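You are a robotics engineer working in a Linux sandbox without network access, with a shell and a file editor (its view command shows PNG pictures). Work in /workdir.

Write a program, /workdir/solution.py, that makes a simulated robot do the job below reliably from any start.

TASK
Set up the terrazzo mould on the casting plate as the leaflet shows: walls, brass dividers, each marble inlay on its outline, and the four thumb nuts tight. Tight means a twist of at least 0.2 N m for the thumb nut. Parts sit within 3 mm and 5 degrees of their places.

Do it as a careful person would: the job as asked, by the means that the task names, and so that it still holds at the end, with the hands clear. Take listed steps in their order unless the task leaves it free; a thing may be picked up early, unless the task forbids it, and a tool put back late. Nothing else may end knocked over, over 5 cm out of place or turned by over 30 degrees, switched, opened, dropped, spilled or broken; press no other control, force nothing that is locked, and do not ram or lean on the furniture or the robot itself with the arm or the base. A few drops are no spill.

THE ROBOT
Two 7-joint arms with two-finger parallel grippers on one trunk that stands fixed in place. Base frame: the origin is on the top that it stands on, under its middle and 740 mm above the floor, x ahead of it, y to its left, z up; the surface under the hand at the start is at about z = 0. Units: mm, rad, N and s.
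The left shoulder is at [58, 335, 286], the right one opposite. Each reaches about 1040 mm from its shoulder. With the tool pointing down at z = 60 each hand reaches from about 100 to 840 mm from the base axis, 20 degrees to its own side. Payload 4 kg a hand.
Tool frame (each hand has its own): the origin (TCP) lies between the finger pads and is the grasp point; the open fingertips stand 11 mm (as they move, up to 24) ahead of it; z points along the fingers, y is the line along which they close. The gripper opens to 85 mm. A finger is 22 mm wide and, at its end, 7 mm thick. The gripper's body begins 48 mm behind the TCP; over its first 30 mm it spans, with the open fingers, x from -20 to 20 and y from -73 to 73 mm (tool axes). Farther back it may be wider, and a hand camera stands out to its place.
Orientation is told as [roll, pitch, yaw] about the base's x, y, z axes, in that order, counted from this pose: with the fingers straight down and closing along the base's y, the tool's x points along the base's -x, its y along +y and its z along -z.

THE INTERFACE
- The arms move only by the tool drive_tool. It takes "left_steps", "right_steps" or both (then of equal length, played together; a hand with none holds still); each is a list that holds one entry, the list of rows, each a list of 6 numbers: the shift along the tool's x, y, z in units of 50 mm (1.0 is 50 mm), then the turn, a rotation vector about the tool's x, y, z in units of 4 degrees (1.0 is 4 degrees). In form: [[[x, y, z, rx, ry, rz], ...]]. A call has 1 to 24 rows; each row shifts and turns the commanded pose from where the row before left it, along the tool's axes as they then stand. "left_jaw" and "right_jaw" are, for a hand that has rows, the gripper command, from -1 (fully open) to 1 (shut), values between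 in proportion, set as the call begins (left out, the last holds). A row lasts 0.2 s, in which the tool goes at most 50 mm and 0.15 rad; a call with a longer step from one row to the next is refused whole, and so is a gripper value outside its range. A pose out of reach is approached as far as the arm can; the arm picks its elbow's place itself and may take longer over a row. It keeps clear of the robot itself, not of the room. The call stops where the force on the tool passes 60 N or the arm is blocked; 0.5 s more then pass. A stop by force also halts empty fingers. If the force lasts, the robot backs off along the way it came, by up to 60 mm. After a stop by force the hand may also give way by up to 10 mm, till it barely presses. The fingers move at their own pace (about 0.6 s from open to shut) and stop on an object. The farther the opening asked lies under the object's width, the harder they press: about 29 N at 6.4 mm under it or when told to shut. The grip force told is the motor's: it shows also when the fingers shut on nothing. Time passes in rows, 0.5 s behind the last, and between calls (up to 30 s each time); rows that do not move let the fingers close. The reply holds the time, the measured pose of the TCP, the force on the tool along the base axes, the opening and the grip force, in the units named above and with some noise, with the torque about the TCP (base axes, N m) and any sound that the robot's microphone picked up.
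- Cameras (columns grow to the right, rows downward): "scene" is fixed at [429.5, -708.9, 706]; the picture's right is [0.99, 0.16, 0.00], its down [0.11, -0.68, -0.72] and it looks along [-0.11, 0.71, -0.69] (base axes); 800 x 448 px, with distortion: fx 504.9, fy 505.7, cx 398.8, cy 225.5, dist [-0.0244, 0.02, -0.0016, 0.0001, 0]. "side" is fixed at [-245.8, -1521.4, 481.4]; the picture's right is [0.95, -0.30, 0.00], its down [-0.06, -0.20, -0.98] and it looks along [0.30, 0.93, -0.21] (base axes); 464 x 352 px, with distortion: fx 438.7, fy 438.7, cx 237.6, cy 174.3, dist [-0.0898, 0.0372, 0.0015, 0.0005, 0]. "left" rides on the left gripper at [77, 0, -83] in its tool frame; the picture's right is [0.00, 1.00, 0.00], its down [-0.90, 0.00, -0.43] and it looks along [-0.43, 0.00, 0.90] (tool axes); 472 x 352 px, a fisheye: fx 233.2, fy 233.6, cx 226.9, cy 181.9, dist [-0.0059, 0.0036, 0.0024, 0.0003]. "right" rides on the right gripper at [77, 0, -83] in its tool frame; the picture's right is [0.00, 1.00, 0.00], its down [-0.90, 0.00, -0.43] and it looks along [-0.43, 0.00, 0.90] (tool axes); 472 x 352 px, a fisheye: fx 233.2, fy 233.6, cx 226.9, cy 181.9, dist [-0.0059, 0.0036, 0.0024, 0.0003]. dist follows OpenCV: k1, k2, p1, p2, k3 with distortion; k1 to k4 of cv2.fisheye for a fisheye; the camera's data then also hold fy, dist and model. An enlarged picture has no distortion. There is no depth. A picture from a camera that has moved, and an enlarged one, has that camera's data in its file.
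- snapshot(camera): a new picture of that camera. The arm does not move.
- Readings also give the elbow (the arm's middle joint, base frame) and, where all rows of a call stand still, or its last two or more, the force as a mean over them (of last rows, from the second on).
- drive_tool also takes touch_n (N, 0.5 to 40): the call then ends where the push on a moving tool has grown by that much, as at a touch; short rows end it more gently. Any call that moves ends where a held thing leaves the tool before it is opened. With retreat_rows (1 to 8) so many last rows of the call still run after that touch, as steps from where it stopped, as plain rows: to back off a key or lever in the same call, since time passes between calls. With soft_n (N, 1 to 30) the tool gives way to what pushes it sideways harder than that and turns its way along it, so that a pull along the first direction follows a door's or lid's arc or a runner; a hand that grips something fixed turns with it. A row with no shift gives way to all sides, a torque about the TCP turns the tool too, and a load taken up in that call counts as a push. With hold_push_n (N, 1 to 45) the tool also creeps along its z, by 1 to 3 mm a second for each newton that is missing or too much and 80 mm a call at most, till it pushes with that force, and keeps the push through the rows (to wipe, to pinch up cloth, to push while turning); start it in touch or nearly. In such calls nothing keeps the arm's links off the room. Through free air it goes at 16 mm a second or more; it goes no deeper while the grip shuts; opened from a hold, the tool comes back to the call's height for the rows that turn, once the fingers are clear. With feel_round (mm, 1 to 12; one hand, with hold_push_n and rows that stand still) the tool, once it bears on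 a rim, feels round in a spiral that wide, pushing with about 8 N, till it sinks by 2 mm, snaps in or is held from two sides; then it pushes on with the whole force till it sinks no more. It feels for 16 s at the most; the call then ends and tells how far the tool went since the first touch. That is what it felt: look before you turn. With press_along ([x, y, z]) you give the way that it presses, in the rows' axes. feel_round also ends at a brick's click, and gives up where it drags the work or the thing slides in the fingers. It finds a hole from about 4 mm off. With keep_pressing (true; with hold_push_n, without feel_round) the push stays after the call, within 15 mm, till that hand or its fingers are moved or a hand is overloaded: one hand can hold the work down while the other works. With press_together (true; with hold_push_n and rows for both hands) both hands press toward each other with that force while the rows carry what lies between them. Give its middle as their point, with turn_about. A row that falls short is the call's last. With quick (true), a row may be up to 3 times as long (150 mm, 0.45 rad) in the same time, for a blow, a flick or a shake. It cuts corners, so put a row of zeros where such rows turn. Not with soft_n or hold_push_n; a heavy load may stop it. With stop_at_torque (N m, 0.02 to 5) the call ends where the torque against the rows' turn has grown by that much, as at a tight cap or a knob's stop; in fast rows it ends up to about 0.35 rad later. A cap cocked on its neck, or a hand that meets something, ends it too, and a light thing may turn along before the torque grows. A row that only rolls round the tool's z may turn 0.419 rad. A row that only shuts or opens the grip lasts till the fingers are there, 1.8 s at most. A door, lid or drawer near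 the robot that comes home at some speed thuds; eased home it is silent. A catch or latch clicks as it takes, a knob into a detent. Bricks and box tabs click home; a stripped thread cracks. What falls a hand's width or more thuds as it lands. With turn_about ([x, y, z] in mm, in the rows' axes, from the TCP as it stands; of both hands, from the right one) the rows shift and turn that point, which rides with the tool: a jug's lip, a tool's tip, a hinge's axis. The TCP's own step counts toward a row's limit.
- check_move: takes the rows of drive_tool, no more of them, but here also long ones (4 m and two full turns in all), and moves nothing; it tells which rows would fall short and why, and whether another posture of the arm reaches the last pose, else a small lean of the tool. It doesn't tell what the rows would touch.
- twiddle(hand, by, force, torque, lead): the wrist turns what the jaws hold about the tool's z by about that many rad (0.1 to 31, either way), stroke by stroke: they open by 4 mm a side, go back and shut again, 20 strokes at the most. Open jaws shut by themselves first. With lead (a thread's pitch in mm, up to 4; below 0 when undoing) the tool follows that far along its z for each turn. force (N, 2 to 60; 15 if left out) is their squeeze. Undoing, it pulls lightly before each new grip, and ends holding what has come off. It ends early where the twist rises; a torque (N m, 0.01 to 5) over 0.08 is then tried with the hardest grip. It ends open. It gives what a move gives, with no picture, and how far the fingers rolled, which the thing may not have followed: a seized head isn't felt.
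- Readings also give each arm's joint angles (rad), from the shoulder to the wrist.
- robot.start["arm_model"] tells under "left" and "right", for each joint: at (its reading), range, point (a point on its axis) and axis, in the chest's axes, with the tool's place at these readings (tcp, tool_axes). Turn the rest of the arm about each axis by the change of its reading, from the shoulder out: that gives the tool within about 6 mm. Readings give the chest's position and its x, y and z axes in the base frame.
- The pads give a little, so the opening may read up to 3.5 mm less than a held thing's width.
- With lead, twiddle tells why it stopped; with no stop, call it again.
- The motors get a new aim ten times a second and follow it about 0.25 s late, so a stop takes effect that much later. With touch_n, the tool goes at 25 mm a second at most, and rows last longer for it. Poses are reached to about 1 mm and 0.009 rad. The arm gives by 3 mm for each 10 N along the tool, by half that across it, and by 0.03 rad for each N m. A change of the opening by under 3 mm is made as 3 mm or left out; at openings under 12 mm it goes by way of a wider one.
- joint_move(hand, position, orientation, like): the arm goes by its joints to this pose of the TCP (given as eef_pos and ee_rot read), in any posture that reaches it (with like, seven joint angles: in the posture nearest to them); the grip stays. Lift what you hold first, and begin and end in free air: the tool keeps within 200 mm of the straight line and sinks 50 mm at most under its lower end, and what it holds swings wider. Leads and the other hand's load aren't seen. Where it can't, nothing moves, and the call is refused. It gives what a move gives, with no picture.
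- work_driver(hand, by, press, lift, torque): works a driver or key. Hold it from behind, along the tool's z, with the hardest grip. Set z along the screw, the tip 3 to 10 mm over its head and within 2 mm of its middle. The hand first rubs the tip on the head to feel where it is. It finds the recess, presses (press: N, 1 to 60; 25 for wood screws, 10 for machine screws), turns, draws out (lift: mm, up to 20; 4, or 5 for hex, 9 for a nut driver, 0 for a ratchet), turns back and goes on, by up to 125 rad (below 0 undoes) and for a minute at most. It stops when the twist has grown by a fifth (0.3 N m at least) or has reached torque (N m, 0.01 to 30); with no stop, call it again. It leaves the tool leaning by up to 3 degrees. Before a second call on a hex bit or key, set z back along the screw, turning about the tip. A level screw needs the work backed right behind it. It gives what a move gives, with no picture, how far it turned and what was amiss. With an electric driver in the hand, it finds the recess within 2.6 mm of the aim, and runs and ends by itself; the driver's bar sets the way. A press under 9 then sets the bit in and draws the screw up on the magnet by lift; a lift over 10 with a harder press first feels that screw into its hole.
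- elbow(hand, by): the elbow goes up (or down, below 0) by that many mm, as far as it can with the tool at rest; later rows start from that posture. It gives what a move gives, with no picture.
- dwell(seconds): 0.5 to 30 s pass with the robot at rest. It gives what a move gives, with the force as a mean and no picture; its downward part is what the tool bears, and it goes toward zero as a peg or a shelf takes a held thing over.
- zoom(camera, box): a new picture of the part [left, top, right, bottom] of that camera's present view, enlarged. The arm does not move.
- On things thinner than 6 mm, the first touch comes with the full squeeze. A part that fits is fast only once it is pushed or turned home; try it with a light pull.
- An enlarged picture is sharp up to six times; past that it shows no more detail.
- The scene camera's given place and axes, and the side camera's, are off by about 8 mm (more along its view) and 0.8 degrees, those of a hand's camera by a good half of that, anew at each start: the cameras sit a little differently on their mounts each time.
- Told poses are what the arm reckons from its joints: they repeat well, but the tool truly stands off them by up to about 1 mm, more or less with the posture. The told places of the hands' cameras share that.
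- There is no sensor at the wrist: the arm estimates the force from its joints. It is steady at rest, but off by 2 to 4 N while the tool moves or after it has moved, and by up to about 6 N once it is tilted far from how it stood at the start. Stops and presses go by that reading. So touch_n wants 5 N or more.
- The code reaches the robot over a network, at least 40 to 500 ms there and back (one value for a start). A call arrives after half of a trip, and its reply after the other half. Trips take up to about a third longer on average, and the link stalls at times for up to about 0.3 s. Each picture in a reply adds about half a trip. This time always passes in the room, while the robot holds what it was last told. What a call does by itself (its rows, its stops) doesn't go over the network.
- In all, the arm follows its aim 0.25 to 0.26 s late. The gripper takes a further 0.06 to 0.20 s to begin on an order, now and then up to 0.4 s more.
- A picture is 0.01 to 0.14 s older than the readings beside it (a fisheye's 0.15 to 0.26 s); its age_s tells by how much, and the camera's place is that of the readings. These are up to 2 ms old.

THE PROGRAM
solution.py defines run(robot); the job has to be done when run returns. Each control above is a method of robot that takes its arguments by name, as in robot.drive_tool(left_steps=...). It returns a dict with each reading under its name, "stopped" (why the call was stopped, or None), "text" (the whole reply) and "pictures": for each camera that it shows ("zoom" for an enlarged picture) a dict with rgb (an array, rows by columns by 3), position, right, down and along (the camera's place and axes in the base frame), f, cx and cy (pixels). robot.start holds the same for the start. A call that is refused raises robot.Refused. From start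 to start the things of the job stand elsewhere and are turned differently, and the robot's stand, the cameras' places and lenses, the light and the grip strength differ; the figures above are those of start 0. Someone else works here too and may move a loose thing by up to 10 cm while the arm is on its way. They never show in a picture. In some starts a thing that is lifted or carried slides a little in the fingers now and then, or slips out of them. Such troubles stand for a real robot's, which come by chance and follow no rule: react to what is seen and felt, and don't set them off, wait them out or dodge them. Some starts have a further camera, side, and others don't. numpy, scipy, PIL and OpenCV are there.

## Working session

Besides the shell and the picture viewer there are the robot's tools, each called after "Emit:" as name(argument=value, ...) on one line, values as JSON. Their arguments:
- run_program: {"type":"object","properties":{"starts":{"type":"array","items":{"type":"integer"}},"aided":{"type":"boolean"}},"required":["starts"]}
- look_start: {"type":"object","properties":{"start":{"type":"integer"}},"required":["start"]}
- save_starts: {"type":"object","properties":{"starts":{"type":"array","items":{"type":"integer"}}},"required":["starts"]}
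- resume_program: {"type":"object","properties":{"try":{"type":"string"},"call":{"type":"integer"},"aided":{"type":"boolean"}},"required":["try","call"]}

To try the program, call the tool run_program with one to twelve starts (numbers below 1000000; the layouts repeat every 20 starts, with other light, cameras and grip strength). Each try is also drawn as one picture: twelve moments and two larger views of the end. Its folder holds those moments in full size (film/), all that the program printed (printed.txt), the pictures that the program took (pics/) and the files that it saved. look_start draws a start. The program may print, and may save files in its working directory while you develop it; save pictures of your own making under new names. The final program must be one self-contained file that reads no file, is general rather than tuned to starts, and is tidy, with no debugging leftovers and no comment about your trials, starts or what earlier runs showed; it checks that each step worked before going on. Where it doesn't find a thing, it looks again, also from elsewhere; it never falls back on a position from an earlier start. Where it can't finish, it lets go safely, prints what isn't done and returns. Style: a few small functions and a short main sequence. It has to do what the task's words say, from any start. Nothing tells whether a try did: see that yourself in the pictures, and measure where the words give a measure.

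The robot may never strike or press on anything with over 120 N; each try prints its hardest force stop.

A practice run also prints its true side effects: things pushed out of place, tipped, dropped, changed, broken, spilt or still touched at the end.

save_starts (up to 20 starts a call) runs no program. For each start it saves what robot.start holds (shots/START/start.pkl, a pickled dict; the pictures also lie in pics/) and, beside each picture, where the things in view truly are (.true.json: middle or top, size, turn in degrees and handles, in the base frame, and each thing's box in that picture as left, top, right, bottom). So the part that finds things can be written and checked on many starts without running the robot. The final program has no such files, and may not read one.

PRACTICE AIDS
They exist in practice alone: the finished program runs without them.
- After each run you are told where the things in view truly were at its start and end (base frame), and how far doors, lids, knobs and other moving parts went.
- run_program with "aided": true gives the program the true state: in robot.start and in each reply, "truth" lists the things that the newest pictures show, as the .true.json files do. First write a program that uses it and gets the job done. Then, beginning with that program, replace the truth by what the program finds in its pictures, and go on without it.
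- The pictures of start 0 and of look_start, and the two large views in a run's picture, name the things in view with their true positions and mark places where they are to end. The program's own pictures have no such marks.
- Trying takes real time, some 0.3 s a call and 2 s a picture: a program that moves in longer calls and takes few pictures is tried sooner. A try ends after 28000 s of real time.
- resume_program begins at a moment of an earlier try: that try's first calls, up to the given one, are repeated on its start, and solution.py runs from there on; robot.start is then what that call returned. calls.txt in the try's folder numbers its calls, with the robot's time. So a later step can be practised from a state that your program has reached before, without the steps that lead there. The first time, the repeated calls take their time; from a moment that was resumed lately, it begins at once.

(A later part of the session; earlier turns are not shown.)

```bash
cd /workdir && cat src/5_*.py src/6_*.py
```

```text
# ---------------------------------------------------------------- the arms

WRIST = 310.0                    # from the TCP back to the wrist's centre
HIGH = 320.0                     # a height of the TCP that clears all on the bench
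ROW = np.array([50.0] * 3 + [np.radians(4)] * 3)


@functools.cache
def hand_points(gap):
    return np.vstack([solid.skin(4 if solid.pose[2, 3] > -20 else 14) for solid in hand_solids(gap)])


def rows_along(poses):
    return [[float(value) for value in between(a, b) / ROW] for a, b in zip(poses, poses[1:])]


class Arm:
    """One arm. Its long moves are planned in polar terms round its own foot."""

    def __init__(self, robot, name, readings):
        self.robot, self.name, self.readings = robot, name, readings
        self.load = None         # the thing that it holds, with its pose in the tool frame
        self.mate = None         # the other arm
        model = robot.start["arm_model"][name]
        self.shoulder = np.r_[model["point"][0][:2], 0] + robot.start["chest position"]
        self.swing_sense = np.sign(model["axis"][0][2])
        self.roll_sense = np.sign(np.dot(model["axis"][6], model["tool_axes"][2]))
        self.side = np.sign(self.shoulder[1])
        self.column = post(50, 0, 340, *self.shoulder[:2])
        self.lens = robot.start["pictures"][name]
        self.camera = Camera(inverse(self.pose) @ told_pose(self.lens))
        self.rest = frame(110, self.side * 630, HIGH, self.side * PI / 2) @ DOWN

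    def reading(self, what):
        return self.readings[f"{self.name}_{what}"]

    @property
    def pose(self):
        pose = frame(*self.reading("eef_pos"))
        pose[:3, :3] = Rotation.from_euler("xyz", self.reading("ee_rot")).as_matrix() * [-1, 1, -1]
        return pose

    @property
    def gap(self):
        return float(np.clip(self.reading("finger_gap"), 0, 85))

    @property
    def held(self):
        return Thing(self.load.kind, self.pose @ self.load.pose)

    @property
    def solids(self):
        return [solid.moved(self.pose) for solid in hand_solids(self.gap)] + (self.held.solids if self.load else [])

    @property
    def wound(self):
        """Whether the upper arm has turned so far about itself that the first joint may run into its end."""
        return abs(self.reading("joint angles")[2]) > 1.2 and not self.load

    def ask(self, control, **arguments):
        try:
            return getattr(self.robot, control)(**arguments)
        except self.robot.Refused as refusal:
            raise Trouble(f"{control} was refused: {refusal}") from refusal

    def call(self, control, **arguments):
        """Runs a control that moves the arm, and checks that the load is still there."""
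        reply = self.ask(control, **arguments)
        self.readings.update(reply)
        if self.load and self.gap < self.load.kind.half[1]:
            lost, self.load = self.held, None
            raise Trouble(f"the {lost.kind.name} slipped out", lost)
        return reply

    def drive(self, poses, **options):
        """Goes through the poses; tells why it was stopped, if it was."""
        rows = rows_along([self.pose, *poses])
        for first in range(0, len(rows), 24):
            stopped = self.call("drive_tool", **{self.name + "_steps": [rows[first:first + 24]]}, **options)["stopped"]
            if stopped:
                return stopped
        return None

    def line(self, goal, step=30.0, **options):
        start, twist = self.pose, between(self.pose, goal)
        count = int(max(norm(twist[:3]) / step, norm(twist[3:]) / 0.1)) + 1
        return self.drive([start @ motion(twist * share) for share in np.linspace(0, 1, count + 1)[1:]] + [goal], **options)

    def move(self, goal, step=30.0):
        """A straight move that has to get through."""
        self.expect(goal, self.line(goal, step))

    def expect(self, goal, stopped):
        if stopped or norm(between(self.pose, goal)[:3]) > 10:
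            raise Trouble(stopped or "the arm fell short")

    def settle(self, goal):
        """Works off what is left of the error, down to the smallest step that the arm makes."""
        for _ in range(4):
            error = between(self.pose, goal)
            large = np.abs(error) > [0.5, 0.5, 0.8, 0.007, 0.007, 0.005]
            if not large.any():
                return
            self.move(self.pose @ motion(error * np.where(large, 0.8, 0.2)))

    def unwind(self):
        joints = self.reading("joint angles")
        like = [self.swing_sense * self.polar(self.pose)[1], 0, 0, joints[3], 0, *joints[5:]]
        self.call("joint_move", hand=self.name, position=self.reading("eef_pos"), orientation=self.reading("ee_rot"),
                  like=[float(angle) for angle in like])

    def holding(self, pose):
        """The tool's pose that brings the load to this pose."""
        return pose @ inverse(self.load.pose)

    def open_to(self, gap):
        self.drive([self.pose], **{self.name + "_jaw": float(np.clip(1 - gap / 42.5, -1, 1))})

    def polar(self, pose):
        """The wrist's radius and bearing, the TCP's height, and the tool's spin and lean against that bearing."""
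        wrist = (apply(pose, [0, 0, -WRIST]) - self.shoulder)[:2]
        bearing = np.arctan2(wrist[1], wrist[0])
        local = frame(yaw=-bearing) @ pose
        lean = unit(np.array([local[1, 2], -local[0, 2], 0])) * np.arccos(np.clip(-local[2, 2], -1, 1))
        return np.r_[norm(wrist), bearing, pose[2, 3], heading(motion(np.r_[0, 0, 0, -lean]) @ local), lean[:2]]

    def unpolar(self, values):
        radius, bearing, height, spin = values[:4]
        pose = frame(yaw=bearing) @ motion(np.r_[0, 0, 0, values[4:], 0]) @ frame(yaw=spin) @ DOWN
        pose[:3, 3] = *(apply(frame(*self.shoulder, bearing), [radius, 0, 0]) + WRIST * pose[:3, 2])[:2], height
        return pose

    def stretch(self, pose):
        return norm(apply(pose, [0, 0, -WRIST]) - self.shoulder)

    def strain(self, pose):
        """How awkward the pose is: 0 at ease, infinite out of reach."""
        stretch = self.stretch(pose)
        if not 262 < stretch < 715:
            return np.inf
        radius, bearing, _, spin = np.abs(self.polar(pose)[:4])
        if radius < 200 or bearing > 2.6 or spin > 2.75:
            return np.inf
        return max(0, 300 - stretch, stretch - 620) / 40 + max(0, spin - 2.3) * 4 + stretch / 2000

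    def route(self, goal, solids, lowest=0.0):
        """The lowest way to the goal on which the hand and its load keep clear of the solids."""
        start, end = self.polar(self.pose), self.polar(goal)
        roll = self.roll_sense * self.reading("joint angles")[6]
        start[3] = wrap(start[3] + roll) - roll
        body, solids = hand_points(self.gap)[::2], [*solids, *self.mate.solids]
        if self.load:
            skin = apply(self.load.pose, self.load.kind.skin)
            body = np.vstack([body, skin, skin + np.outer(np.abs(skin[:, 0]), [0, 0, 0.07])])
        margin = min(12, *(clearance(apply(pose, body), solids) - 1.5 for pose in (self.pose, goal)))
        low = max(lowest, min(start[2], end[2]))
        for height in np.arange(low, max(low, HIGH) + 40, 25):
            for radius in (None, 400, 265):
                keys = np.array([start, start, start, end, end, end])
                keys[1:5, 2] = np.maximum(keys[1:5, 2], height)
                keys[2:4, 0] = radius or keys[2:4, 0]
                poses = [pose for a, b in zip(keys, keys[1:]) for pose in self.sweep(a, b)]
                if all(250 < self.stretch(pose) < 728 for pose in poses):
                    if clearance(np.array([apply(pose, body) for pose in poses]), solids) > margin:
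                        return poses[1::2] + [goal]
        return None

    def sweep(self, a, b):
        """Poses between two sets of polar values, two to a row, with a pause at the end."""
        change = np.abs(b - a)
        length = norm([change[0], change[1] * max(a[0], b[0]), change[2]]) + norm(change[4:]) * WRIST
        count = np.ceil(max(length / 38, (abs(b[1] + b[3] - a[1] - a[3]) + norm(change[4:])) / 0.13) - 1e-9)
        return [self.unpolar(a + (b - a) * min(1, k / (2 * count))) for k in range(1, 2 * int(count) + 3) if count]

    def reaches(self, poses):
        poses = poses[:-2][::len(poses) // 20 + 1] + poses[-2:]
        reply = self.ask("check_move", **{self.name + "_steps": [rows_along([self.pose, *poses])]})
        return "fall short" not in reply["text"]

    def follow(self, route):
        if not route:
            raise Trouble("the arm has no clear way")
        self.expect(route[-1], self.drive(route))

    def travel(self, goal, solids, lowest=0.0):
        self.follow(self.route(goal, solids, lowest))

    def view(self, box):
        """An enlarged picture of a part of the hand camera's view."""
        box = np.clip(box, 0, self.lens["rgb"].shape[1::-1] * 2)
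        picture = self.ask("zoom", camera=self.name, box=[int(side) for side in box])["pictures"]["zoom"]
        return View(picture, self.camera, self.pose, self.gap)

    def view_of(self, points):
        local = apply(inverse(self.pose @ self.camera.mount), points)
        angle = np.minimum(np.arctan2(norm(local[:, :2]), local[:, 2]), 0.8)
        pixels = unit(local[:, :2]) * angle[:, None] * self.lens["f"] + (self.lens["cx"], self.lens["cy"])
        pixels = np.clip(pixels, 20, np.array(self.lens["rgb"].shape[1::-1]) - 20)
        return self.view(np.r_[pixels.min(0) - 20, pixels.max(0) + 20])

    def wide_views(self):
        return [self.view(box) for box in ([50, 45, 240, 235], [214, 45, 404, 235])]


# ---------------------------------------------------------------- choosing how to take a thing

RELAY = 8.0                      # the cost of setting a thing down on the way
OFFSETS = {SIDE_WALL: (0, 25, 45, 70), END_WALL: (0, 20, 45), LONG_DIVIDER: (0, 25, 45, 75), SHORT_DIVIDER: (0, 20, 40)}
DEPTHS = ((18, 0), (13, 0.3), (9.5, 1), (7, 2), (5.5, 3))    # how far the fingertips reach down a thing, and the cost


@dataclass(eq=False)
class Plan:
    cost: float
    arm: Arm
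    thing: Thing
    pose: np.ndarray             # the thing's, turned so that the fingers close along its y
    grip: np.ndarray             # the tool's pose in that frame
    opening: float
    way: np.ndarray              # from the grasp to the place from which the hand looks and comes
    target: np.ndarray = None    # None: the thing has to be set down and taken anew

    @property
    def grasp(self):
        return self.pose @ self.grip

    @property
    def hover(self):
        return frame(*self.way) @ self.grasp


def width_of(kind):
    return 2 * kind.half[1]


def release_gap(kind):
    return max(13.0, width_of(kind) + 3.6)


def grip_on(kind, offset, depth, spin, pitch=0, roll=0):
    return (frame(offset, 0, kind.height - depth + 5) @ spin @ DOWN @ turn(0, np.radians(roll))
            @ turn(1, np.radians(pitch)) @ frame(z=5 - tip_reach(width_of(kind))))


def both_ways(offsets):
    return sorted({sign * offset for offset in offsets for sign in (1, -1)})


def upright_grips(kind):
    rolls = (0, 12, -12, 24, -24) if kind in (SIDE_WALL, END_WALL, LONG_DIVIDER) else (0,)
    spins = HALF_TURNS if kind.symmetry == 1 else HALF_TURNS[:1]
    for offset, (depth, cost), spin, pitch, roll in itertools.product(
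            both_ways(OFFSETS.get(kind, (0,))), DEPTHS, spins, range(-60, 61, 15), rolls):
        if depth <= kind.height - 6:
            lean = RELAY + abs(pitch) / 15 + abs(roll) / 2 if pitch or roll else 0
            yield cost + (offset / 30) ** 2 + (offset < 0) + lean, grip_on(kind, offset, depth, spin, pitch, roll)


def edge_grips(kind):
    """Grips on a long part that lies flat. They lean outward: only a finger's corner gets a hold on a divider."""
    for offset, spin, pitch in itertools.product(both_ways((4, 15, 30, 45)), HALF_TURNS, both_ways((12, 25))):
        grip = grip_on(kind, offset, min(13, kind.height), spin, pitch)
        if grip[0, 2] * offset < 0:
            lowest = apply(grip, hand_points(width_of(kind)))[:, 2].min()
            yield abs(offset) / 15 + abs(pitch) / 10, raised(grip, max(0, 1.2 - lowest))


def waist_grips(kind):
    """Grips across the axis of a small fallen part; the cheap ones lean so that they can right it."""
    waist = apply(kind.rest, np.outer(np.linspace(8 if kind.part is NUT else 1, kind.part.height - 1, 12), [0, 0, 1]))
    for offset, (depth, _), spin, pitch in itertools.product(both_ways((0, 3, 6)), DEPTHS, HALF_TURNS, range(-60, 61, 15)):
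        grip = grip_on(kind, offset, depth, spin, pitch)
        x, _, z = apply(inverse(grip), waist).T
        covered = np.mean((np.abs(x) < 9) & (z < tip_reach(width_of(kind)) - 1.5))
        if covered >= 0.5:
            slant = -apply(grip, [77, 0, -83])[2] / 60
            yield 2 + 4 * (1 - covered) + slant + RELAY * (not rights(kind, grip)), grip


def righted(thing):
    """The fallen thing in the frame that it has once it is righted."""
    kind = thing.kind
    return Thing(kind.righted, thing.pose @ kind.rest @ inverse(kind.righted.rest))


def rights(kind, grip):
    """Whether the hand stays off the bench as it stands the fallen thing up with this grip."""
    tool = inverse(righted(Thing(kind, frame())).pose) @ grip
    return tool[2, 2] < -0.45 and apply(tool, hand_points(width_of(kind)))[:, 2].min() > 2


@functools.cache
def grips_of(kind):
    """The tool's possible poses in the thing's frame, each with its cost, the cheapest first."""
    grips = upright_grips if not kind.righted else waist_grips if kind.small else edge_grips
    return sorted(grips(kind), key=lambda grip: grip[0])


def crowding(room):
    return np.inf if room < 1.0 else 0.7 * max(0, 6 - room)


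def best_target(arm, kind, grip, target, solids):
    """The cost and the best of the alike ways round in which the arm can set the thing at the target."""
    if kind.righted or grip[2, 2] > -0.999:
        return 0, None
    hand, options = apply(grip, hand_points(release_gap(kind))), [(np.inf, None)]
    for pose in (target @ spin for spin in kind.turns):
        strain = max(arm.strain(raised(pose @ grip, height)) for height in (0, 60))
        if strain < np.inf:
            options.append((strain + crowding(clearance(apply(pose, hand), solids)), pose))
    cost, pose = min(options, key=lambda option: option[0])
    return RELAY if pose is None else cost, pose


def approaches(arm, thing, grip, solids):
    """The ways in which the arm can come at the thing with this grip, each with its cost and opening."""
    kind, grasp = thing.kind, thing.pose @ grip
    upright = grasp[2, 2] < -0.999
    for direction in [np.array([0, 0, 1.0])] + ([] if upright else [-grasp[:3, 2]]):
        way = direction * (50 + 0.6 * kind.half[0])
        strain = max(arm.strain(grasp), arm.strain(frame(*way) @ grasp))
        if strain == np.inf or not upright and clearance(apply(frame(*way / 5) @ thing.pose, kind.skin), solids) < 1:
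            continue
        steps = np.outer((0, 0.2, 0.4, 0.7, 1), way)[:, None]
        for spare in (15, 8):
            opening = max(13, width_of(kind) + spare)
            hand = apply(grasp, hand_points(opening))
            if upright or clearance(hand + steps, thing.solids) > 1:
                cost = crowding(clearance(hand, solids))
                if cost < np.inf:
                    yield strain + max(cost, crowding(clearance(hand + steps[1:], solids))) + 0.1 * (15 - spare), opening, way


def plans_for(arms, thing, target, solids, ceiling=np.inf):
    """Plans to take the thing to the target or at least to pick it up, the cheapest first."""
    kind, waiting = thing.kind, []
    for grip_cost, grip in grips_of(kind):
        waiting.sort(key=lambda plan: plan.cost)
        while waiting and waiting[0].cost <= grip_cost + 1:
            yield waiting.pop(0)
        if grip_cost >= ceiling:
            break
        for arm in arms:
            end_cost, end = best_target(arm, kind, grip, target, solids)
            for pose in (thing.pose @ spin for spin in kind.turns):
                trip = min(0.8, norm(between(arm.pose, raised(pose @ grip, 50)) / [400, 400, 400, 3, 3, 3]))
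                waiting += [Plan(grip_cost + end_cost + trip + cost, arm, thing, pose, grip, opening, way, end)
                            for cost, opening, way in approaches(arm, Thing(kind, pose), grip, solids) if cost < np.inf]
    yield from sorted(waiting, key=lambda plan: plan.cost)


def way_out(thing, solids):
    """The level shift along which a hemmed-in thing slides to the most room."""
    foot = apply(thing.pose, thing.kind.skin)
    foot[:, 2] = foot[:, 2].min() + 3
    solids = [solid for solid in solids if apply(solid.pose, grid(*np.outer(solid.half, (-1, 1))))[:, 2].max() > foot[0, 2] + 1]
    options = [(clearance(foot, solids), np.zeros(3))]
    for direction in np.c_[ngon(24, 1), np.zeros(24)]:
        for length in np.arange(3, 30 + thing.kind.half[0] / 2, 3):
            room = clearance(foot + direction * length, solids)
            if room < min(0, options[0][0]) - 1:
                break
            options.append((min(room, 25) - 0.05 * length, direction * length))
    return max(options, key=lambda option: option[0])[1]


def pressing(arms, thing, shift, solids):
    """The arm and the tool's pose for pressing on top of the thing all along the shift."""
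    kind, options = thing.kind, []
    axis = np.argmax(np.abs(thing.pose[2, :3]))
    top = apply(thing.pose, [0, 0, kind.half[2]]) + [0, 0, kind.half[axis] / abs(thing.pose[2, axis])]
    for arm, ahead, spin in itertools.product(arms, (0, 3), np.arange(24) * PI / 12):
        pose = frame(*top + ahead * unit(shift), spin) @ DOWN @ frame(z=-tip_reach(0))
        hand = apply(pose, hand_points(0)) + np.outer((0, 0.5, 1), shift)[:, None] + (0, 0, 0.5)
        options.append((arm.strain(pose) + arm.strain(raised(pose, 40)) + crowding(clearance(hand, solids)) + 0.1 * ahead, arm, pose))
    cost, arm, pose = min(options, key=lambda option: option[0])
    if cost == np.inf or not shift.any():
        raise Trouble(f"no way to take the {kind.name}")
    return arm, pose


def free_spot(arm, target, solids):
    """A place on the bench for the arm's load; if there is one, a place from which it can go on to the target."""
    kind, grip = arm.load.kind, inverse(arm.load.pose)
    spots = [frame(x, y, 0, yaw) for x, y, yaw in grid(np.arange(160, 600, 40), np.arange(-440, 441, 40), np.arange(12) * PI / 6)]
    spots = [spot for spot in spots if max(arm.strain(raised(spot @ grip, height)) for height in (0, 80)) < 1.5]
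    spots.sort(key=lambda spot: norm((spot - arm.pose)[:2, 3]) + norm((spot - target)[:2, 3]) + 20 * norm(between(arm.pose, spot @ grip)[3:]))
    hand, others = apply(grip, hand_points(release_gap(kind) + 10)), [solid for solid in solids if solid is not TABLE]

    def leads_on(spot):
        plan = next(plans_for([arm, arm.mate], Thing(kind, spot), target, solids, RELAY), None)
        return plan and (plan.target is not None or kind.righted)

    for room, test in ((35, leads_on), (15, leads_on), (8, np.any)):
        for spot in spots:
            if clearance(apply(spot, kind.skin), others) > room and clearance(apply(spot, hand), others) > 10 and test(spot):
                return spot
    raise Trouble(f"no room to set down the {kind.name}")


def meetings(giver, load):
    """The two tools' poses for handing the load over, aslant above the bench, the easiest first."""
    taker, held_at, options = giver.mate, inverse(load.pose)[0, 3], []
    offset = -np.sign(held_at) * np.clip(62 - abs(held_at), 0, load.kind.half[0] - 21)
    for (x, y, yaw, roll), spin in itertools.product(grid((330, 400), (0, 70, -70), np.arange(24) * PI / 12, (-PI / 4, PI / 4)), HALF_TURNS):
        pose = frame(x, y, 190, yaw) @ turn(0, roll)
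        give, take = pose @ inverse(load.pose), pose @ grip_on(load.kind, offset, 11, spin)
        if give[2, 2] < -0.4:
            apart = giver.side * (take[1, 2] - give[1, 2])
            options.append((giver.strain(give) + taker.strain(take) + taker.strain(take @ frame(z=-70)) - 3 * apart, give, take))
    return [(give, take) for cost, give, take in sorted(options, key=lambda option: option[0]) if cost < np.inf]
```

```bash
cd /workdir && cat src/7_*.py
```

```text
# ---------------------------------------------------------------- keeping track of the bench

class Bench:
    """The arms, and what is known of the things round them."""

    def __init__(self, robot):
        readings = dict(robot.start)
        self.arms = left, right = [Arm(robot, name, readings) for name in ("left", "right")]
        left.mate, right.mate = right, left
        self.plate = None
        self.furniture, self.loose, self.placed = [], [], []
        self.doubted = []        # things seen from afar that a close look didn't bear out
        self.setbacks = []       # plans that didn't work for the part now in turn
        self.lost = None         # the part that went missing last, as it lay before

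    @property
    def things(self):
        return self.furniture + self.loose + self.placed

    def solids(self, but=None):
        return [TABLE, *TRUNK, *(arm.column for arm in self.arms), *solids_of(thing for thing in self.things if thing is not but)]

    def missing(self, kind):
        return kind.count - sum(thing.kind.part is kind for thing in self.loose + self.placed)

    def vacant(self, places):
        return [(kind, place) for kind, place in places
                if not any(thing.kind is kind and norm(between(self.plate @ place, thing.pose)[:3]) < 5 for thing in self.placed)]

    def on_plate(self, thing):
        return clearance(apply(thing.pose, thing.kind.skin) * [1, 1, 0], Thing(PLATE, self.plate).solids) < 0.5

    def park(self, arm):
        if norm(between(arm.pose, arm.rest)[:3]) > 15:
            arm.travel(arm.rest, self.solids(), lowest=150 if self.furniture else HIGH)
        if arm.wound:
            arm.unwind()

    def make_way(self, arm):
        self.park(arm.mate)
        if arm.wound:
            self.park(arm)

    def visit(self, arm, pose):
        self.make_way(arm)
        arm.travel(pose, self.solids(), lowest=0 if self.furniture else HIGH)

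    def belief(self, thing):
        """A found thing's score, less what speaks against it. A fallen wall's top is told by how it pointed before."""
        doubts = sum(old.kind is thing.kind and norm(between(old.pose, thing.pose)[:3]) < 8 for old in self.doubted)
        if thing.kind.righted in WALLS and self.lost and self.lost.kind.part is thing.kind.part:
            doubts += thing.lengthwise @ self.lost.lengthwise < 0
        return thing.score - 0.1 * doubts

    def enter(self, found):
        """Notes the likeliest of the things found as loose parts, as far as such are missing."""
        for thing in sorted(found, key=self.belief, reverse=True):
            if self.belief(thing) > SURE and self.missing(thing.kind.part) > 0 and room_along(thing, solids_of(self.loose + self.placed)) > 4:
                self.loose.append(thing)

    def find_level(self, views, part, any_way):
        """The ways in which the part may stand, or with any_way also lie, on the bench, the rack or the plate."""
        stands = [(kind, floor) for kind in [part] + lies_of(part) for floor in (0, PLATE_TOP)] if any_way else [(part, 0)]
        stands += [(part, RACK.height)] * (part in DIVIDERS)
        return [thing for kind, floor in stands for thing in find(views, kind, floor, self.solids())]

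    def doubt(self, thing):
        self.loose.remove(thing)
        self.doubted.append(thing)

    def review(self, views):
        """Corrects the loose things that these views show, and forgets those that are gone."""
        for thing in list(self.loose):
            solids = self.solids(but=thing)
            if share_in_view(views, thing, solids) > 0.5:
                kind = thing.kind
                ways = [frame()] if kind.righted in WALLS else spins_of(kind, PI)
                seen = best(examine(views, kind, thing.pose @ way, [8, 8, 0, 0, 0, 8 / kind.half[0]], solids, 0.65) for way in ways)
                if seen.score < SURE * 0.8:
                    self.doubt(thing)
                else:
                    thing.pose = seen.pose

    def mould(self):
        """The plate with its walls and dividers, as one thing to look for."""
        parts = [Thing(thing.kind, inverse(self.plate) @ thing.pose) for thing in self.placed]
        edges = [moved_edges(part.pose, part.kind.edges) for part in parts if not part.kind.small]
        return Kind("mould", "white", PLATE.outline, 0, 2, 1, np.vstack([PLATE.edges, *edges]), core=solids_of(parts))

    def sight_place(self, views, target, solids):
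        """The pose of a place on the plate as these views have it."""
        seen = fit(views, self.mould(), self.plate, [3, 3, 0, 0, 0, 0.012], solids)
        if seen.score < 0.3:
            raise Trouble("the plate isn't seen")
        return seen.pose @ inverse(self.plate) @ target


def station(arm, x, y, spin):
    return frame(x, arm.side * y, HIGH, arm.side * spin) @ DOWN


def survey(bench, spin):
    views = []
    for arm in bench.arms:
        for x, y in ((380, 480), (340, 240), (400, 0)):
            bench.visit(arm, station(arm, x, y, spin))
            views += arm.wide_views()
    return views


def learn_camera(bench, arm, plate):
    """Calibrates the hand's camera on the plate's outlines; gives the plate's pose."""
    bearing, views = arm.polar(plate @ DOWN)[1], []
    marks = apply(plate, grid([-110, 110], [-50, 50], [0]))
    for spin, height, ahead in ((2.3, 200, -60), (1.5, 120, -20), (0.8, 200, 20), (-0.8, 200, 20), (-1.5, 120, -20), (-2.3, 200, -60)):
        pose = frame(*plate[:2, 3], height, bearing + spin) @ frame(ahead) @ DOWN
        pose = arm.unpolar(np.minimum(arm.polar(pose), [620, *[np.inf] * 5]))
        bench.park(arm.mate)
        arm.travel(pose, bench.solids(), lowest=0 if views else HIGH)
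        arm.move(pose)
        views.append(arm.view_of(marks))
    return calibrate(arm.camera, views, plate)


def find_bearings(bench, views):
    """Finds the plate, learns the cameras on it and notes the furniture."""
    guess = find_plate(views)
    poses = [learn_camera(bench, arm, guess) for arm in bench.arms[::-1]]
    bench.plate = poses[0] @ motion(between(*poses) / 2)
    bench.furniture = [Thing(PLATE, bench.plate)]
    bench.furniture += find_furniture(views, bench.plate, bench.solids())


def look_round(bench):
    """Looks the bench over and notes where things stand; from other sides too, as long as one is missing."""
    views = []
    for spin in (PI / 2, 0.4, -0.8):
        with contextlib.suppress(Trouble):
            views += survey(bench, spin)
            if not bench.furniture:
                find_bearings(bench, views)
            for part in filter(bench.missing, PARTS):
                bench.enter(bench.find_level(views, part, any_way=False))
        if not any(map(bench.missing, PARTS)):
            return
    if not bench.furniture:
        raise Trouble("the casting plate isn't found")


def lookout(bench, point, height, spin):
    """The handiest arm and pose from which to look down on the point, if there is any."""
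    stops = [(arm, frame(*point[:2], height + rise, spin + swing) @ frame(-back) @ DOWN, abs(back) + rise + 30 * abs(swing))
             for arm in bench.arms for back, rise, swing in grid((0, 50, -50, 100), (0, 70), (0, 0.6, -0.6))]
    stops = [(cost + norm(between(arm.pose, pose)[:3]) / 4, arm, pose) for arm, pose, cost in stops
             if arm.strain(pose) < 2 and clearance(apply(pose, hand_points(85)), bench.solids()) > 20]
    return [stop[1:] for stop in heapq.nsmallest(1, stops, key=lambda stop: stop[0])]


def look_from(bench, arm, pose):
    with contextlib.suppress(Trouble):
        bench.visit(arm, pose)
    arm.open_to(85)
    return arm.wide_views()


def search_round(bench, part, point, height):
    """Looks at the point from three sides, which shows the part however it lies."""
    views = [view for spin in (-2.1, 0, 2.1) for stop in lookout(bench, point, height, spin) for view in look_from(bench, *stop)]
    alike = solids_of(thing for thing in bench.things if thing.kind.colour == part.colour)
    if views:
        yield bench.find_level(views, part, any_way=True) + find_leaning(views, part, bench.solids(), alike)


def search_bench(bench, part, spin):
    for arm in bench.arms:
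        stops = [station(arm, x, y, spin) for x, y in ((330, 110), (560, 330), (330, 560), (480, 60))]
        views = [view for stop in stops if arm.strain(stop) < np.inf for view in look_from(bench, arm, stop)]
        yield bench.find_level(views, part, any_way=True)


def look_for(bench, part):
    """Looks from one place after another, first where it was lost, till a missing part of the kind is found."""
    low, wanted = 140 + part.half[0] / 2, bench.missing(part)
    points = [apply(thing.pose, [x, 0, 0]) for thing in bench.furniture for x in {PLATE: (-70, 70), RACK: (0,)}.get(thing.kind, ())]
    searches = [search_bench(bench, part, 0.3), *(search_round(bench, part, point, low) for point in points),
                search_bench(bench, part, -1.2), search_bench(bench, part, 2.2)]
    if bench.lost and bench.lost.kind.part is part:
        searches = [search_round(bench, part, bench.lost.pose[:3, 3], height) for height in (low, 290)] + searches
    for found in itertools.chain(*searches):
        bench.enter(found)
        if bench.missing(part) < wanted:
            return
    bench.doubted.clear()
    raise Trouble(f"a {part.name} isn't found")
```

```bash
cd /workdir && cat src/8_*.py; cat dev_tail.py inject_tail.py mk.sh ed.py
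```

```text
# ---------------------------------------------------------------- taking a part

TOUCH = 7.0                      # N; the least push that the arm tells from its own noise
FAINT = 0.32                     # the least score of a part that is partly hidden by the fingers or the mould


def surroundings(kind, pose, margin):
    return apply(pose, grid(*np.outer(kind.half + (margin, margin, 0), (-1, 1))) + (0, 0, kind.half[2]))


def tried_enough(plan, setbacks):
    """Whether this very grasp has failed, or three others with the wrist in the same place."""
    steps = [between(old.grasp @ frame(z=-WRIST), plan.grasp @ frame(z=-WRIST)) for old in setbacks if old.arm is plan.arm]
    return sum(3 if norm(step[3:]) < 0.1 and norm(step[:3]) < 3 else norm(step[:3]) < 30 for step in steps) >= 3


def choose(bench, things, target):
    """The best plan to take one of the things that an arm has a clear way to, and that way."""
    plans = [plans_for(bench.arms, thing, target, bench.solids(but=thing)) for thing in things]
    for plan in heapq.merge(*plans, key=lambda plan: plan.cost):
        if not tried_enough(plan, bench.setbacks):
            bench.make_way(plan.arm)
            route = plan.arm.route(plan.hover, bench.solids())
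            if route and plan.arm.reaches(route + [plan.grasp]):
                return plan, route
            bench.setbacks.append(plan)
    bench.setbacks.clear()
    drag_clear(bench, things[0])
    raise Trouble(f"the {things[0].kind.name} was out of the fingers' reach", things[0])


def drag_clear(bench, thing):
    """Presses the shut fingertips on the thing and draws it to where it has more room."""
    solids = bench.solids(but=thing)
    shift = way_out(thing, solids)
    arm, press = pressing(bench.arms, thing, shift, solids)
    bench.make_way(arm)
    arm.open_to(0)
    arm.travel(raised(press, 30), bench.solids())
    arm.settle(raised(press, 8))
    bench.loose.remove(thing)
    thing.pose = frame(*shift) @ thing.pose
    if arm.line(raised(press, -10), step=1.5, touch_n=TOUCH):
        arm.line(frame(*shift) @ arm.pose, step=2, hold_push_n=TOUCH + 1)
    arm.line(raised(arm.pose, 40), step=6)


@contextlib.contextmanager
def trying(bench, plan):
    """Notes the plan as a setback if it fails."""
    try:
        yield
    except Trouble:
        bench.setbacks.append(plan)
        raise


def approach(bench, kind, target):
    """Brings a hand over a loose part of the kind, has a close look at it and gives the plan to take it."""
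    if not any(thing.kind.part is kind for thing in bench.loose):
        look_for(bench, kind)
    things = [thing for thing in bench.loose if thing.kind.part is kind]
    things, looked = [thing for thing in things if thing.kind.righted or bench.on_plate(thing)] or things, None
    for _ in range(3):
        plan, route = choose(bench, things, target)
        arm, thing = plan.arm, plan.thing
        if looked is arm and norm(between(arm.pose, plan.hover) / [20, 20, 20, 0.3, 0.3, 0.6]) < 1:
            break
        with trying(bench, plan):
            arm.open_to(max(plan.opening, 50))
            arm.follow(route)
            arm.move(plan.hover)
        bench.review([arm.view_of(surroundings(thing.kind, thing.pose, 22))])
        if thing not in bench.loose:
            raise Trouble(f"the {thing.kind.name} isn't where it was", thing)
        things, looked = [thing], arm
    return plan


def last_look(bench, plan, slack, least):
    """Corrects the plan by what the hand sees from close by."""
    kind = plan.thing.kind
    seen = fit([plan.arm.view_of(surroundings(kind, plan.pose, 8))], kind.gripped, plan.pose, slack, bench.solids(but=plan.thing))
    if seen.score < least:
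        bench.doubt(plan.thing)
        raise Trouble(f"the {kind.name} isn't where it was", plan.thing)
    plan.pose = plan.thing.pose = seen.pose


def reach_for(plan):
    """Lowers the open fingers round the thing; round a thin one, till they touch what it lies on."""
    arm, kind = plan.arm, plan.thing.kind
    arm.line(plan.grasp, step=3, touch_n=1.6 * TOUCH)
    if norm(between(arm.pose, plan.grasp)[:3]) > 3:
        raise Trouble(f"the fingers don't get round the {kind.name}")
    if kind.height < 6:
        arm.line(raised(plan.grasp, -5), step=0.5, touch_n=0.75 * TOUCH)
    else:
        arm.settle(plan.grasp)


def close_on(bench, plan):
    arm, kind = plan.arm, plan.thing.kind
    arm.open_to(0)
    try:
        if not max(1, width_of(kind) - 5) < arm.gap < width_of(kind) + 2:
            bench.doubt(plan.thing)
            raise Trouble(f"the fingers missed the {kind.name}", plan.thing)
        centred = arm.pose @ inverse(plan.grip)
        plan.pose = centred @ motion(between(centred, plan.pose) * [1, 0, 1, 0, 1, 0])
        last_look(bench, plan, [1.5, 1.5, 0, 0, 0, 0.015], FAINT)
    except Trouble:
        arm.open_to(plan.opening)
        raise
    bench.loose.remove(plan.thing)
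    arm.load = Thing(kind, inverse(arm.pose) @ plan.pose)


def pick(bench, plan):
    arm, kind = plan.arm, plan.thing.kind
    tips = apply(plan.grip, [0, 0, tip_reach(plan.opening)])[2]
    back = frame(*plan.way * (38 - tips) / plan.way[2])
    with trying(bench, plan):
        arm.open_to(plan.opening)
        arm.move(back @ plan.grasp)
        last_look(bench, plan, [2.5, 2.5, 0, 0, 0, 0.01 + 0.7 / kind.half[0]], SURE if kind.small else FAINT)
        arm.settle(back @ plan.grasp)
        reach_for(plan)
        close_on(bench, plan)
        arm.move(back @ arm.pose, step=8)


# ---------------------------------------------------------------- setting a part down

def let_go(arm, gap):
    arm.load = None
    arm.open_to(max(gap, arm.gap))
    start = arm.pose
    arm.drive([raised(start, height) for height in (3, 6, 10, 15, 20, 30, 45, 55, 55)])


def hand_over(bench, giver):
    """Passes a long part that lay flat to the other hand, which takes it by its faces."""
    taker, load = giver.mate, righted(giver.load)
    options = [(giver.route(give, bench.solids(), 150), take) for give, take in meetings(giver, load)[:6]]
    route, take = next((option for option in options if option[0] and giver.reaches(option[0])), (None, None))
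    giver.follow(route)
    giver.settle(route[-1])
    taker.open_to(width_of(load.kind) + 24)
    taker.travel(take @ frame(z=-70), bench.solids(), 150)
    giver.open_to(0)
    taker.move(take, step=8)
    taker.settle(take)
    taker.open_to(0)
    taker.load, giver.load = Thing(load.kind, inverse(taker.pose) @ giver.pose @ load.pose), None
    giver.open_to(giver.gap + 20)
    giver.move(giver.pose @ frame(z=-70), step=15)
    bench.park(giver)


def stand_up(bench, arm):
    """Readies a fallen load to be set down upright, if its grip allows; gives the arm that then holds it."""
    kind = arm.load.kind
    if kind.righted and not kind.small:
        hand_over(bench, arm)
        return arm.mate
    if kind.righted and rights(kind, inverse(arm.load.pose) @ frame(z=-0.8)):
        arm.load = righted(arm.load)
    return arm


def set_down(bench, arm, target):
    """Stands the load on a free spot, from which it can be taken to the target."""
    kind, spot = arm.load.kind, free_spot(arm, target, bench.solids())
    end = arm.holding(spot)
    arm.travel(raised(end, 40), bench.solids())
    arm.move(raised(end, 20))
    arm.line(raised(end, -8), step=2, touch_n=TOUCH)
    bench.loose.append(Thing(kind, spot))
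    let_go(arm, release_gap(kind) + 10)


# ---------------------------------------------------------------- setting a part in the mould

def held_as_seen(arm, views, solids):
    """The load as the views have it. It may have slid down or swung between the pads."""
    kind, pose = arm.load.kind, arm.held.pose
    pivot = frame(*(inverse(arm.load.pose) @ frame(z=tip_reach(arm.gap) - 6))[:3, 3] * [1, 0, 1])
    model, swing, thing = kind.gripped.moved(inverse(pivot)), 0.13 * (abs(pivot[0, 3]) > 10), None
    ways = [(0, [0], [0.05, 1, 0.5, 0, 0, 0.012]), (0.1, [0, -5, -10, 5], [0.05, 1, 3, 0, swing, 0.012])]
    for margin, rises, slack in ways if kind.small else ways + [(0.2, [0, -5], [3, 1.5, 3, 0, 0.13, 0.015])]:
        seen = best(fit(views, model, raised(pose @ pivot, rise), slack, solids) for rise in rises)
        if thing is None or seen.score > thing.score + margin:
            thing = Thing(kind, seen.pose @ inverse(pivot), seen.score)
    return thing


def sight(bench, arm, target):
    """Notes how the load lies in the hand; gives the pose of its target as the same picture has it."""
    kind = arm.load.kind
    views = [arm.view_of(np.vstack([apply(arm.held.pose, kind.top * [1.25, 1, 1]), apply(target, grid([-45, 45], [-45, 45], [0]))]))]
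    thing = held_as_seen(arm, views, bench.solids())
    if thing.score < FAINT:
        raise Trouble(f"the {kind.name} isn't seen in the hand")
    arm.load.pose = inverse(arm.pose) @ thing.pose
    return bench.sight_place(views, target, thing.solids)


def entry_height(kind):
    """How far over its place a thing first meets the mould."""
    return {SIDE_WALL: STUD, NUT: STUD - SIDE_WALL.height}.get(kind, SIDE_WALL.height)


def height_over(arm, target):
    """How far the higher end of the load is over its place."""
    return apply(inverse(target) @ arm.held.pose, np.outer((-1, 1), [arm.load.kind.half[0], 0, 0]))[:, 2].max()


def set_in(bench, arm, target):
    """Aims the load by sight and lowers it till it rests in its place, or a nut on its thread."""
    kind, entry = arm.load.kind, entry_height(arm.load.kind)
    home = entry - 3 if kind is NUT else 2
    arm.travel(arm.holding(raised(target, entry + 21)), bench.solids())
    for nudge in ((0, 0), (0, 0), (1.2, 0), (-1.2, 0), (0, 1), (0, -1)):
        arm.move(arm.holding(raised(target, entry + 21)), step=10)
        seen = sight(bench, arm, target)
        arm.move(arm.holding(raised(seen, entry + 4)))
        seen = sight(bench, arm, target) @ frame(*nudge)
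        arm.settle(arm.holding(raised(seen, entry + 4)))
        blocked = arm.line(arm.holding(raised(seen, entry - 9)), step=1.5, touch_n=TOUCH)
        if not blocked and kind is not NUT:
            arm.settle(arm.holding(raised(seen, entry - 9)))
            arm.line(arm.holding(raised(seen, -5)), step=2, touch_n=TOUCH)
        if height_over(arm, seen) > home:
            sight(bench, arm, target)
        if height_over(arm, seen) <= home:
            return
        arm.move(raised(arm.pose, entry + 8 - height_over(arm, seen)), step=4)
    raise Trouble(f"the {kind.name} doesn't go in")


def tighten(arm):
    """Runs the nut down its stud till it takes twice the twist that counts as tight."""
    nut, arm.load = arm.held, None
    for _ in range(6):
        stopped = arm.call("twiddle", hand=arm.name, by=31, force=15, torque=0.4, lead=1.25)["stopped"]
        if "torque" in (stopped or ""):
            return
    raise Trouble("the thumb nut doesn't get tight", nut)


def inspect(bench, arm, kind, target, tolerance):
    """Enters the part as placed if it is seen in its place, else as loose."""
    views = [arm.view_of(surroundings(kind, target, 35))]
    place = bench.sight_place(views, target, Thing(kind, target).solids)
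    seen = fit(views, kind.gripped, place, [5, 5, 0, 0, 0, 0.01 + 2 / kind.half[0]], bench.solids())
    if seen.score < FAINT:
        raise Trouble(f"the {kind.name} isn't seen in its place", Thing(kind, target))
    error = between(place, seen.pose)
    if norm(error[:2]) > tolerance or abs(error[5]) > np.radians(1.7 * tolerance):
        bench.loose.append(Thing(kind, target @ motion(error)))
        raise Trouble(f"the {kind.name} is off its place")
    bench.placed.append(Thing(kind, target))


# ---------------------------------------------------------------- the job

def free_hands(bench, target):
    """Raises the hands off the bench and sets down what they hold."""
    for arm in bench.arms:
        if arm.pose[2, 3] < 110:
            arm.line(raised(arm.pose, 115 - arm.pose[2, 3]), step=6)
        if arm.load:
            bench.park(arm.mate)
            set_down(bench, arm, target)


def bring(bench, kind, target):
    """Takes a part of the kind to the target, or to a spot from which that is easier."""
    plan = approach(bench, kind, target)
    pick(bench, plan)
    arm, end = stand_up(bench, plan.arm), plan.target
    if arm is not plan.arm:
        _, end = best_target(arm, kind, inverse(arm.load.pose), target, bench.solids())
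    if end is None or arm.load.kind is not kind:
        return set_down(bench, arm, target)
    with trying(bench, plan):
        set_in(bench, arm, end)
    if kind is NUT:
        tighten(arm)
    let_go(arm, release_gap(kind))
    inspect(bench, arm, kind, end, 2.0 if kind in INLAYS else 2.8)


def put(bench, kind, place):
    """Fills the place, and deals with whatever goes wrong on the way."""
    target, trouble, bench.setbacks = bench.plate @ place, None, []
    for _ in range(16):
        try:
            if trouble:
                free_hands(bench, target)
                if trouble.lost:
                    bench.lost = trouble.lost
                    look_for(bench, bench.lost.kind.part)
            trouble = None
            bring(bench, kind, target)
            if not bench.vacant([(kind, place)]):
                return
        except Trouble as caught:
            trouble = caught
    raise trouble or Trouble(f"the {kind.name} can't be brought to its place")


def check_inlays(bench):
    """Looks down on the mould and strikes off the inlays that have left their outlines."""
    stops = [(arm, bench.plate @ frame(0, 0, 115, side * PI / 2) @ frame(-65) @ DOWN) for arm in bench.arms for side in (1, -1)]
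    arm, pose = min(stops, key=lambda stop: stop[0].strain(stop[1]) + norm(between(stop[0].pose, stop[1])[:3]) / 500)
    with contextlib.suppress(Trouble):
        bench.visit(arm, pose)
        arm.open_to(85)
        for thing in [thing for thing in bench.placed if thing.kind in INLAYS]:
            bench.placed.remove(thing)
            with contextlib.suppress(Trouble):
                inspect(bench, arm, thing.kind, thing.pose, 2.5)


def build(bench, places):
    """Fills the places in their order; once there are inlays, it checks that these have stayed."""
    for _ in range(4):
        for kind, place in bench.vacant(places):
            put(bench, kind, place)
        if any(kind in INLAYS for kind, _ in places):
            check_inlays(bench)
        if not bench.vacant(places):
            return
    raise Trouble("the inlays don't stay on their outlines")


def withdraw(bench):
    with contextlib.suppress(Trouble):
        free_hands(bench, bench.plate)
    for arm in bench.arms:
        with contextlib.suppress(Trouble):
            bench.park(arm)


def run(robot):
    bench, places = Bench(robot), []
    try:
        look_round(bench)
        for step in STEPS:
            places += step
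            build(bench, places)
    except Trouble as trouble:
        left = [kind.name for kind, _ in bench.vacant(sum(STEPS, []))]
        print(f"Not done, as {trouble}. Still to be set: {', '.join(left)}.")
    withdraw(bench)


# ======== dev only
import sys as _sys, time as _time, pickle as _pickle, traceback as _tb
np.set_printoptions(precision=2, suppress=True, linewidth=200)
_S = {'n': 0, 'pic': 0, 'bench': None, 'views': []}
def _pp(T): return np.r_[T[:3, 3], np.degrees(Rotation.from_matrix(T[:3, :3]).as_euler('xyz'))].round(1).tolist()
def _tw(a, b): t = between(a, b); return np.r_[t[:3], np.degrees(t[3:])].round(1).tolist()
def _log(*a): print(*a, file=_S['log'], flush=True)
class _Robot:
    def __init__(s, r): s.r = r; s.start = r.start; s.Refused = r.Refused
    def __getattr__(s, name):
        def f(**k):
            r = getattr(s.r, name)(**k); _S['n'] += 1
            hand = k.get('hand') or k.get('camera') or [x.split('_')[0] for x in k if x.endswith('_steps')][0]
            o = {a: (round(b, 2) if isinstance(b, float) else b) for a, b in k.items() if not a.endswith('_steps') and a not in ('hand', 'camera')}
            if name == 'check_move':
                if 'fall short' in r['text']: _log('     #%d check' % _S['n'], r['text'][:300])
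            elif name == 'zoom': _S['pic'] += 1; _S['truth'] = r.get('truth'); _S['recent'] = (_S.get('recent', []) + [r.get('truth') or []])[-6:]
            else:
                rows = k.get(hand + '_steps', [[]])[0]
                _log('     #%d %s %s%d' % (_S['n'], hand[0], '' if name == 'drive_tool' else name, len(rows)), o or '', 't%.0f' % r['time'], r[hand + '_eef_pos'], 'F', r[hand + '_contact_force'], 'g', r[hand + '_finger_gap'], 'J', ' '.join('%.1f' % a for a in r[hand + '_joint angles']), ('LOWELBOW %s' % r[hand + '_elbow']) if r[hand + '_elbow'][2] < 260 else '', ('T', r[hand + '_torque'], r['text'].split('time')[0][:300]) if name == 'twiddle' else '',
                     ('STOP ' + str(r['stopped']).replace('the force on the tool changed by as much as was asked', 'touch').split('; the commanded pose')[0][8:]) if r['stopped'] else '', {a: b for a, b in r.items() if not a.startswith(('left_', 'right_', 'chest')) and 'joints allow' not in a and 'stopped in' not in a and 'so far' not in a and a not in ('text', 'stopped', 'time', 'pictures', 'truth')} or '')
            return r
        return f
def _wrap(name, before=None, after=None, owner=None):
    f = getattr(owner, name) if owner else globals()[name]
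    def g(*a, **k):
        if before: before(*a, **k)
        r = f(*a, **k)
        if after: after(r, *a, **k)
        return r
    setattr(owner, name, g) if owner else globals().__setitem__(name, g)
def _show(p):
    g = p.grip; tip = apply(g, [0, 0, tip_reach(width_of(p.thing.kind))])
    return '%s c%.1f off%.0f d%.0f p%.0f r%.0f o%.0f %s' % (p.arm.name, p.cost, tip[0], p.thing.kind.height - tip[2], np.degrees(np.arcsin(g[2, 0])), np.degrees(np.arcsin(g[2, 1])), p.opening, 'RELAY' if p.target is None else '')
def _saw(v, arm, box):
    v.number = _S['n']
    with open('views.pkl', 'ab') as f:
        _pickle.dump(dict(n=_S['n'], jpg=cv2.imencode('.png', v.raw)[1], f=v.focal, c=v.centre, truth=_S.get('truth'), hand=arm.name, tcp=arm.pose, gap=arm.gap), f)
_vi = View.__init__
def _vinit(s, picture, *a): _vi(s, picture, *a); s.raw = picture['rgb']
View.__init__ = _vinit
def _true(t, wide=False):
    tr = sum(_S.get('recent', []), []) if wide else _S.get('truth') or []
    tr = tr.get('things', []) if isinstance(tr, dict) else tr
    c = apply(t.pose, [0, 0, t.kind.half[2]]); near = [x for x in tr if 'centre' in x and x['name'].split()[0] in t.kind.name]
    if not near: return ''
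    x = min(near, key=lambda x: norm(c - x['centre'])); d = (x['centre'] - c) @ t.pose[:3, :3]
    return 'TRUE %s yaw %.0f tilt %s' % (d.round(1).tolist(), wrap(x.get('yaw', 0) - np.degrees(heading(t.pose)), 360 / (t.kind.symmetry or 360)), x.get('tilt'))
def _name(k): return k.name + ('/%d' % [norm((l.rest - k.rest).ravel()) < 1e-6 for l in lies_of(k.part)].index(True) if k.righted else '')
_K = {_name(k): k for k in PARTS + [PLATE, RACK, JAR, LEAFLET, BACK] + [l for p in PARTS for l in lies_of(p)]}
def _fitted(t, views, kind, guess, slack, solids=()):
    if _S['bench'].furniture and len(views) <= 3 and not _S.get('quiet'):
        _log('    fit', [v.number for v in views], _name(kind), '%.2f' % t.score, _pp(t.pose), 'd', _tw(guess, t.pose), _true(t))
        with open('fits.pkl', 'ab') as f: _pickle.dump(dict(views=[v.number for v in views], kind=_name(kind), guess=guess, slack=slack, pose=t.pose, score=t.score, solids=[(s.pose, s.half, s.corner) for s in solids]), f)
def _state(b): return dict(n=_S['n'], plate=b.plate, cams={a.name: (a.camera.mount, a.camera.balance) for a in b.arms}, **{k: [(_name(t.kind), t.pose) for t in getattr(b, k)] for k in ('furniture', 'loose', 'placed')})
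def _dump(b):
    with open('states.pkl', 'ab') as f: _pickle.dump(_state(b), f)
def _restore(b, st):
    K = _K; b.plate = st['plate']; _S['n'] = st['n']
    for a in b.arms: a.camera.mount, a.camera.balance = st['cams'][a.name]
    for k in ('furniture', 'loose', 'placed'): setattr(b, k, [Thing(K[n], p) for n, p in st[k]])
_wrap('__init__', after=lambda r, b, robot: _S.update(bench=b), owner=Bench)
_wrap('view', after=_saw, owner=Arm)
_wrap('fit', after=_fitted)
def _quiet(f):
    def g(*a, **k):
        q = _S.get('quiet'); _S['quiet'] = True; _S['seen'] = [v.number for v in a[1 if isinstance(a[0], Bench) else 0]]
        try: return f(*a, **k)
        finally: _S['quiet'] = q
    return g
Bench.find_level = _quiet(Bench.find_level); find_leaning = _quiet(find_leaning)
def _brief(t): return (_name(t.kind), round(float(t.score), 2), np.round(_pp(t.pose)).astype(int).tolist(), _true(t, True))
def _stock1(r, b, found):
    new = [t for t in b.loose if t not in _S['before']]
    _log('  found', found[0].kind.name if found else '', _S['seen'], [_brief(t) for t in new], 'next', [_brief(t)[:3] for t in sorted(found, key=lambda t: -t.score) if t not in new][:2] if b.lost else '')
_wrap('enter', lambda b, found: _S.update(before=list(b.loose)), _stock1, owner=Bench)
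_wrap('way_out', after=lambda r, t, s: _log('  DRAG', _brief(t), r))
_wrap('unwind', lambda a: _log('  UNWIND'), owner=Arm)
_wrap('find_furniture', lambda *a: _S.update(quiet=True), lambda r, *a: (_S.update(quiet=False), _log('  furniture', [(t.kind.name, round(float(t.score), 2), _pp(t.pose)[:2]) for t in r])))
def _held1(t, arm, views, solids):
    _S.update(quiet=False); _log('    held', views[0].number, t.kind.name, '%.2f' % t.score, _pp(t.pose), 'd', _tw(arm.held.pose, t.pose), _true(t))
    with open('fits.pkl', 'ab') as f: _pickle.dump(dict(views=[views[0].number], kind=t.kind.name, guess=arm.held.pose, slack=[0.05, 1, 1], pose=t.pose, score=t.score, solids=[(s.pose, s.half, s.corner) for s in solids]), f)
_wrap('held_as_seen', lambda *a: _S.update(quiet=True), _held1)
def _looking(b, kind):
    near = b.lost
    _log(' LOOK_FOR', kind.name, near and _pp(near.pose)[:3]); _dump(b); _S['looks'] = _S.get('looks', 0) + 1
    if _S.get('failed'): raise KeyboardInterrupt
def _lookfail(f):
    def g(*a):
        try: return f(*a)
        except Trouble: _S['failed'] = True; raise
    return g
look_for = _lookfail(look_for)
_wrap('look_for', _looking)
_ti = Trouble.__init__
def _tinit(s, what, lost=None): _ti(s, what, lost); _log('  !!', what[:150], 'call', _S['n'])
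Trouble.__init__ = _tinit
_wrap('choose', after=lambda r, *a: _log('  plan', _name(r[0].thing.kind), _show(r[0]), _pp(r[0].pose)))
_wrap('put', lambda b, kind, place, *a: (_dump(b), _log('PUT', kind.name, _pp(place)[:2], 'call', _S['n'], 'real %.0f' % (_time.time() - _S['t0']))))
for _n in ('pick', 'set_in', 'set_down', 'approach', 'tighten', 'inspect', 'free_hands', 'hand_over', 'check_inlays', 'withdraw'): _wrap(_n, lambda *a, _n=_n, **k: _log('  ' + _n))
_wrap('settle', after=lambda r, arm, goal: _log('    settled', _tw(arm.pose, goal)), owner=Arm)
_run = run
def run(robot):
    _S['log'] = open('log.txt', 'w'); _S['t0'] = _time.time()
    try: globals().get('_main', _run)(_Robot(robot))
    except (Trouble, KeyboardInterrupt) as t: _log('GAVE UP', t)
    except Exception: _log(_tb.format_exc()); print(_tb.format_exc()[-120:])
    _dump(_S['bench']); _log('END real %.0f cpu %.0f calls %d pics %d' % (_time.time() - _S['t0'], _time.process_time(), _S['n'], _S['pic']))
_rng = np.random.default_rng()
_P = {SIDE_WALL: .2, END_WALL: .2, LONG_DIVIDER: .4, SHORT_DIVIDER: .3, NUT: .35}
def _picked(r, b, plan): _S['drop'] = not _S.get('dropped') and _rng.random() < _P.get(plan.thing.kind, .25)
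_wrap('pick', after=_picked)
_wrap('put', lambda *a: _S.update(dropped=False, looks=0))
_follow0 = Arm.follow
def _follow(arm, route):
    if not (arm.load and route and len(route) > 3 and _S.pop('drop', False)): return _follow0(arm, route)
    i = _rng.integers(1, len(route) - 1); _S['dropped'] = True; k = arm.load.kind
    arm.drive(route[:i])
    load, arm.load = arm.load, None
    arm.drive(route[i:i + 2], **{arm.name + '_jaw': float(1 - (arm.gap + 7) / 42.5)})
    lost = Thing(k, arm.pose @ load.pose); _log('DROP', k.name, _pp(lost.pose), 'on plate' if _S['bench'].on_plate(lost) else '')
    arm.open_to(0)
    raise Trouble('dropped', lost)
Arm.follow = _follow
def _limit(*a):
    if _S['looks'] > 5 or _time.time() - _S['t0'] > 3000: raise KeyboardInterrupt
_wrap('look_for', _limit)
#!/bin/bash
# mk.sh [final | extra tail files]
cd /workdir
if [ "$1" = final ]; then cat src/*.py > solution.py; else cat src/*.py dev_tail.py "$@" > solution.py; fi
python -c "import ast;ast.parse(open('solution.py').read())"
def sub(f,a,b):
    f='/workdir/src/'+[x for x in __import__('os').listdir('/workdir/src') if x.startswith(str(f))][0] if isinstance(f,int) else f
    s=open(f).read(); assert s.count(a)==1,(f,a,s.count(a)); open(f,'w').write(s.replace(a,b))
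def span(f,a,b,new):
    f='/workdir/src/'+[x for x in __import__('os').listdir('/workdir/src') if x.startswith(str(f))][0] if isinstance(f,int) else f
    s=open(f).read(); i=s.index(a); j=s.index(b,i) if b else len(s); open(f,'w').write(s[:i]+new+s[j:])
```

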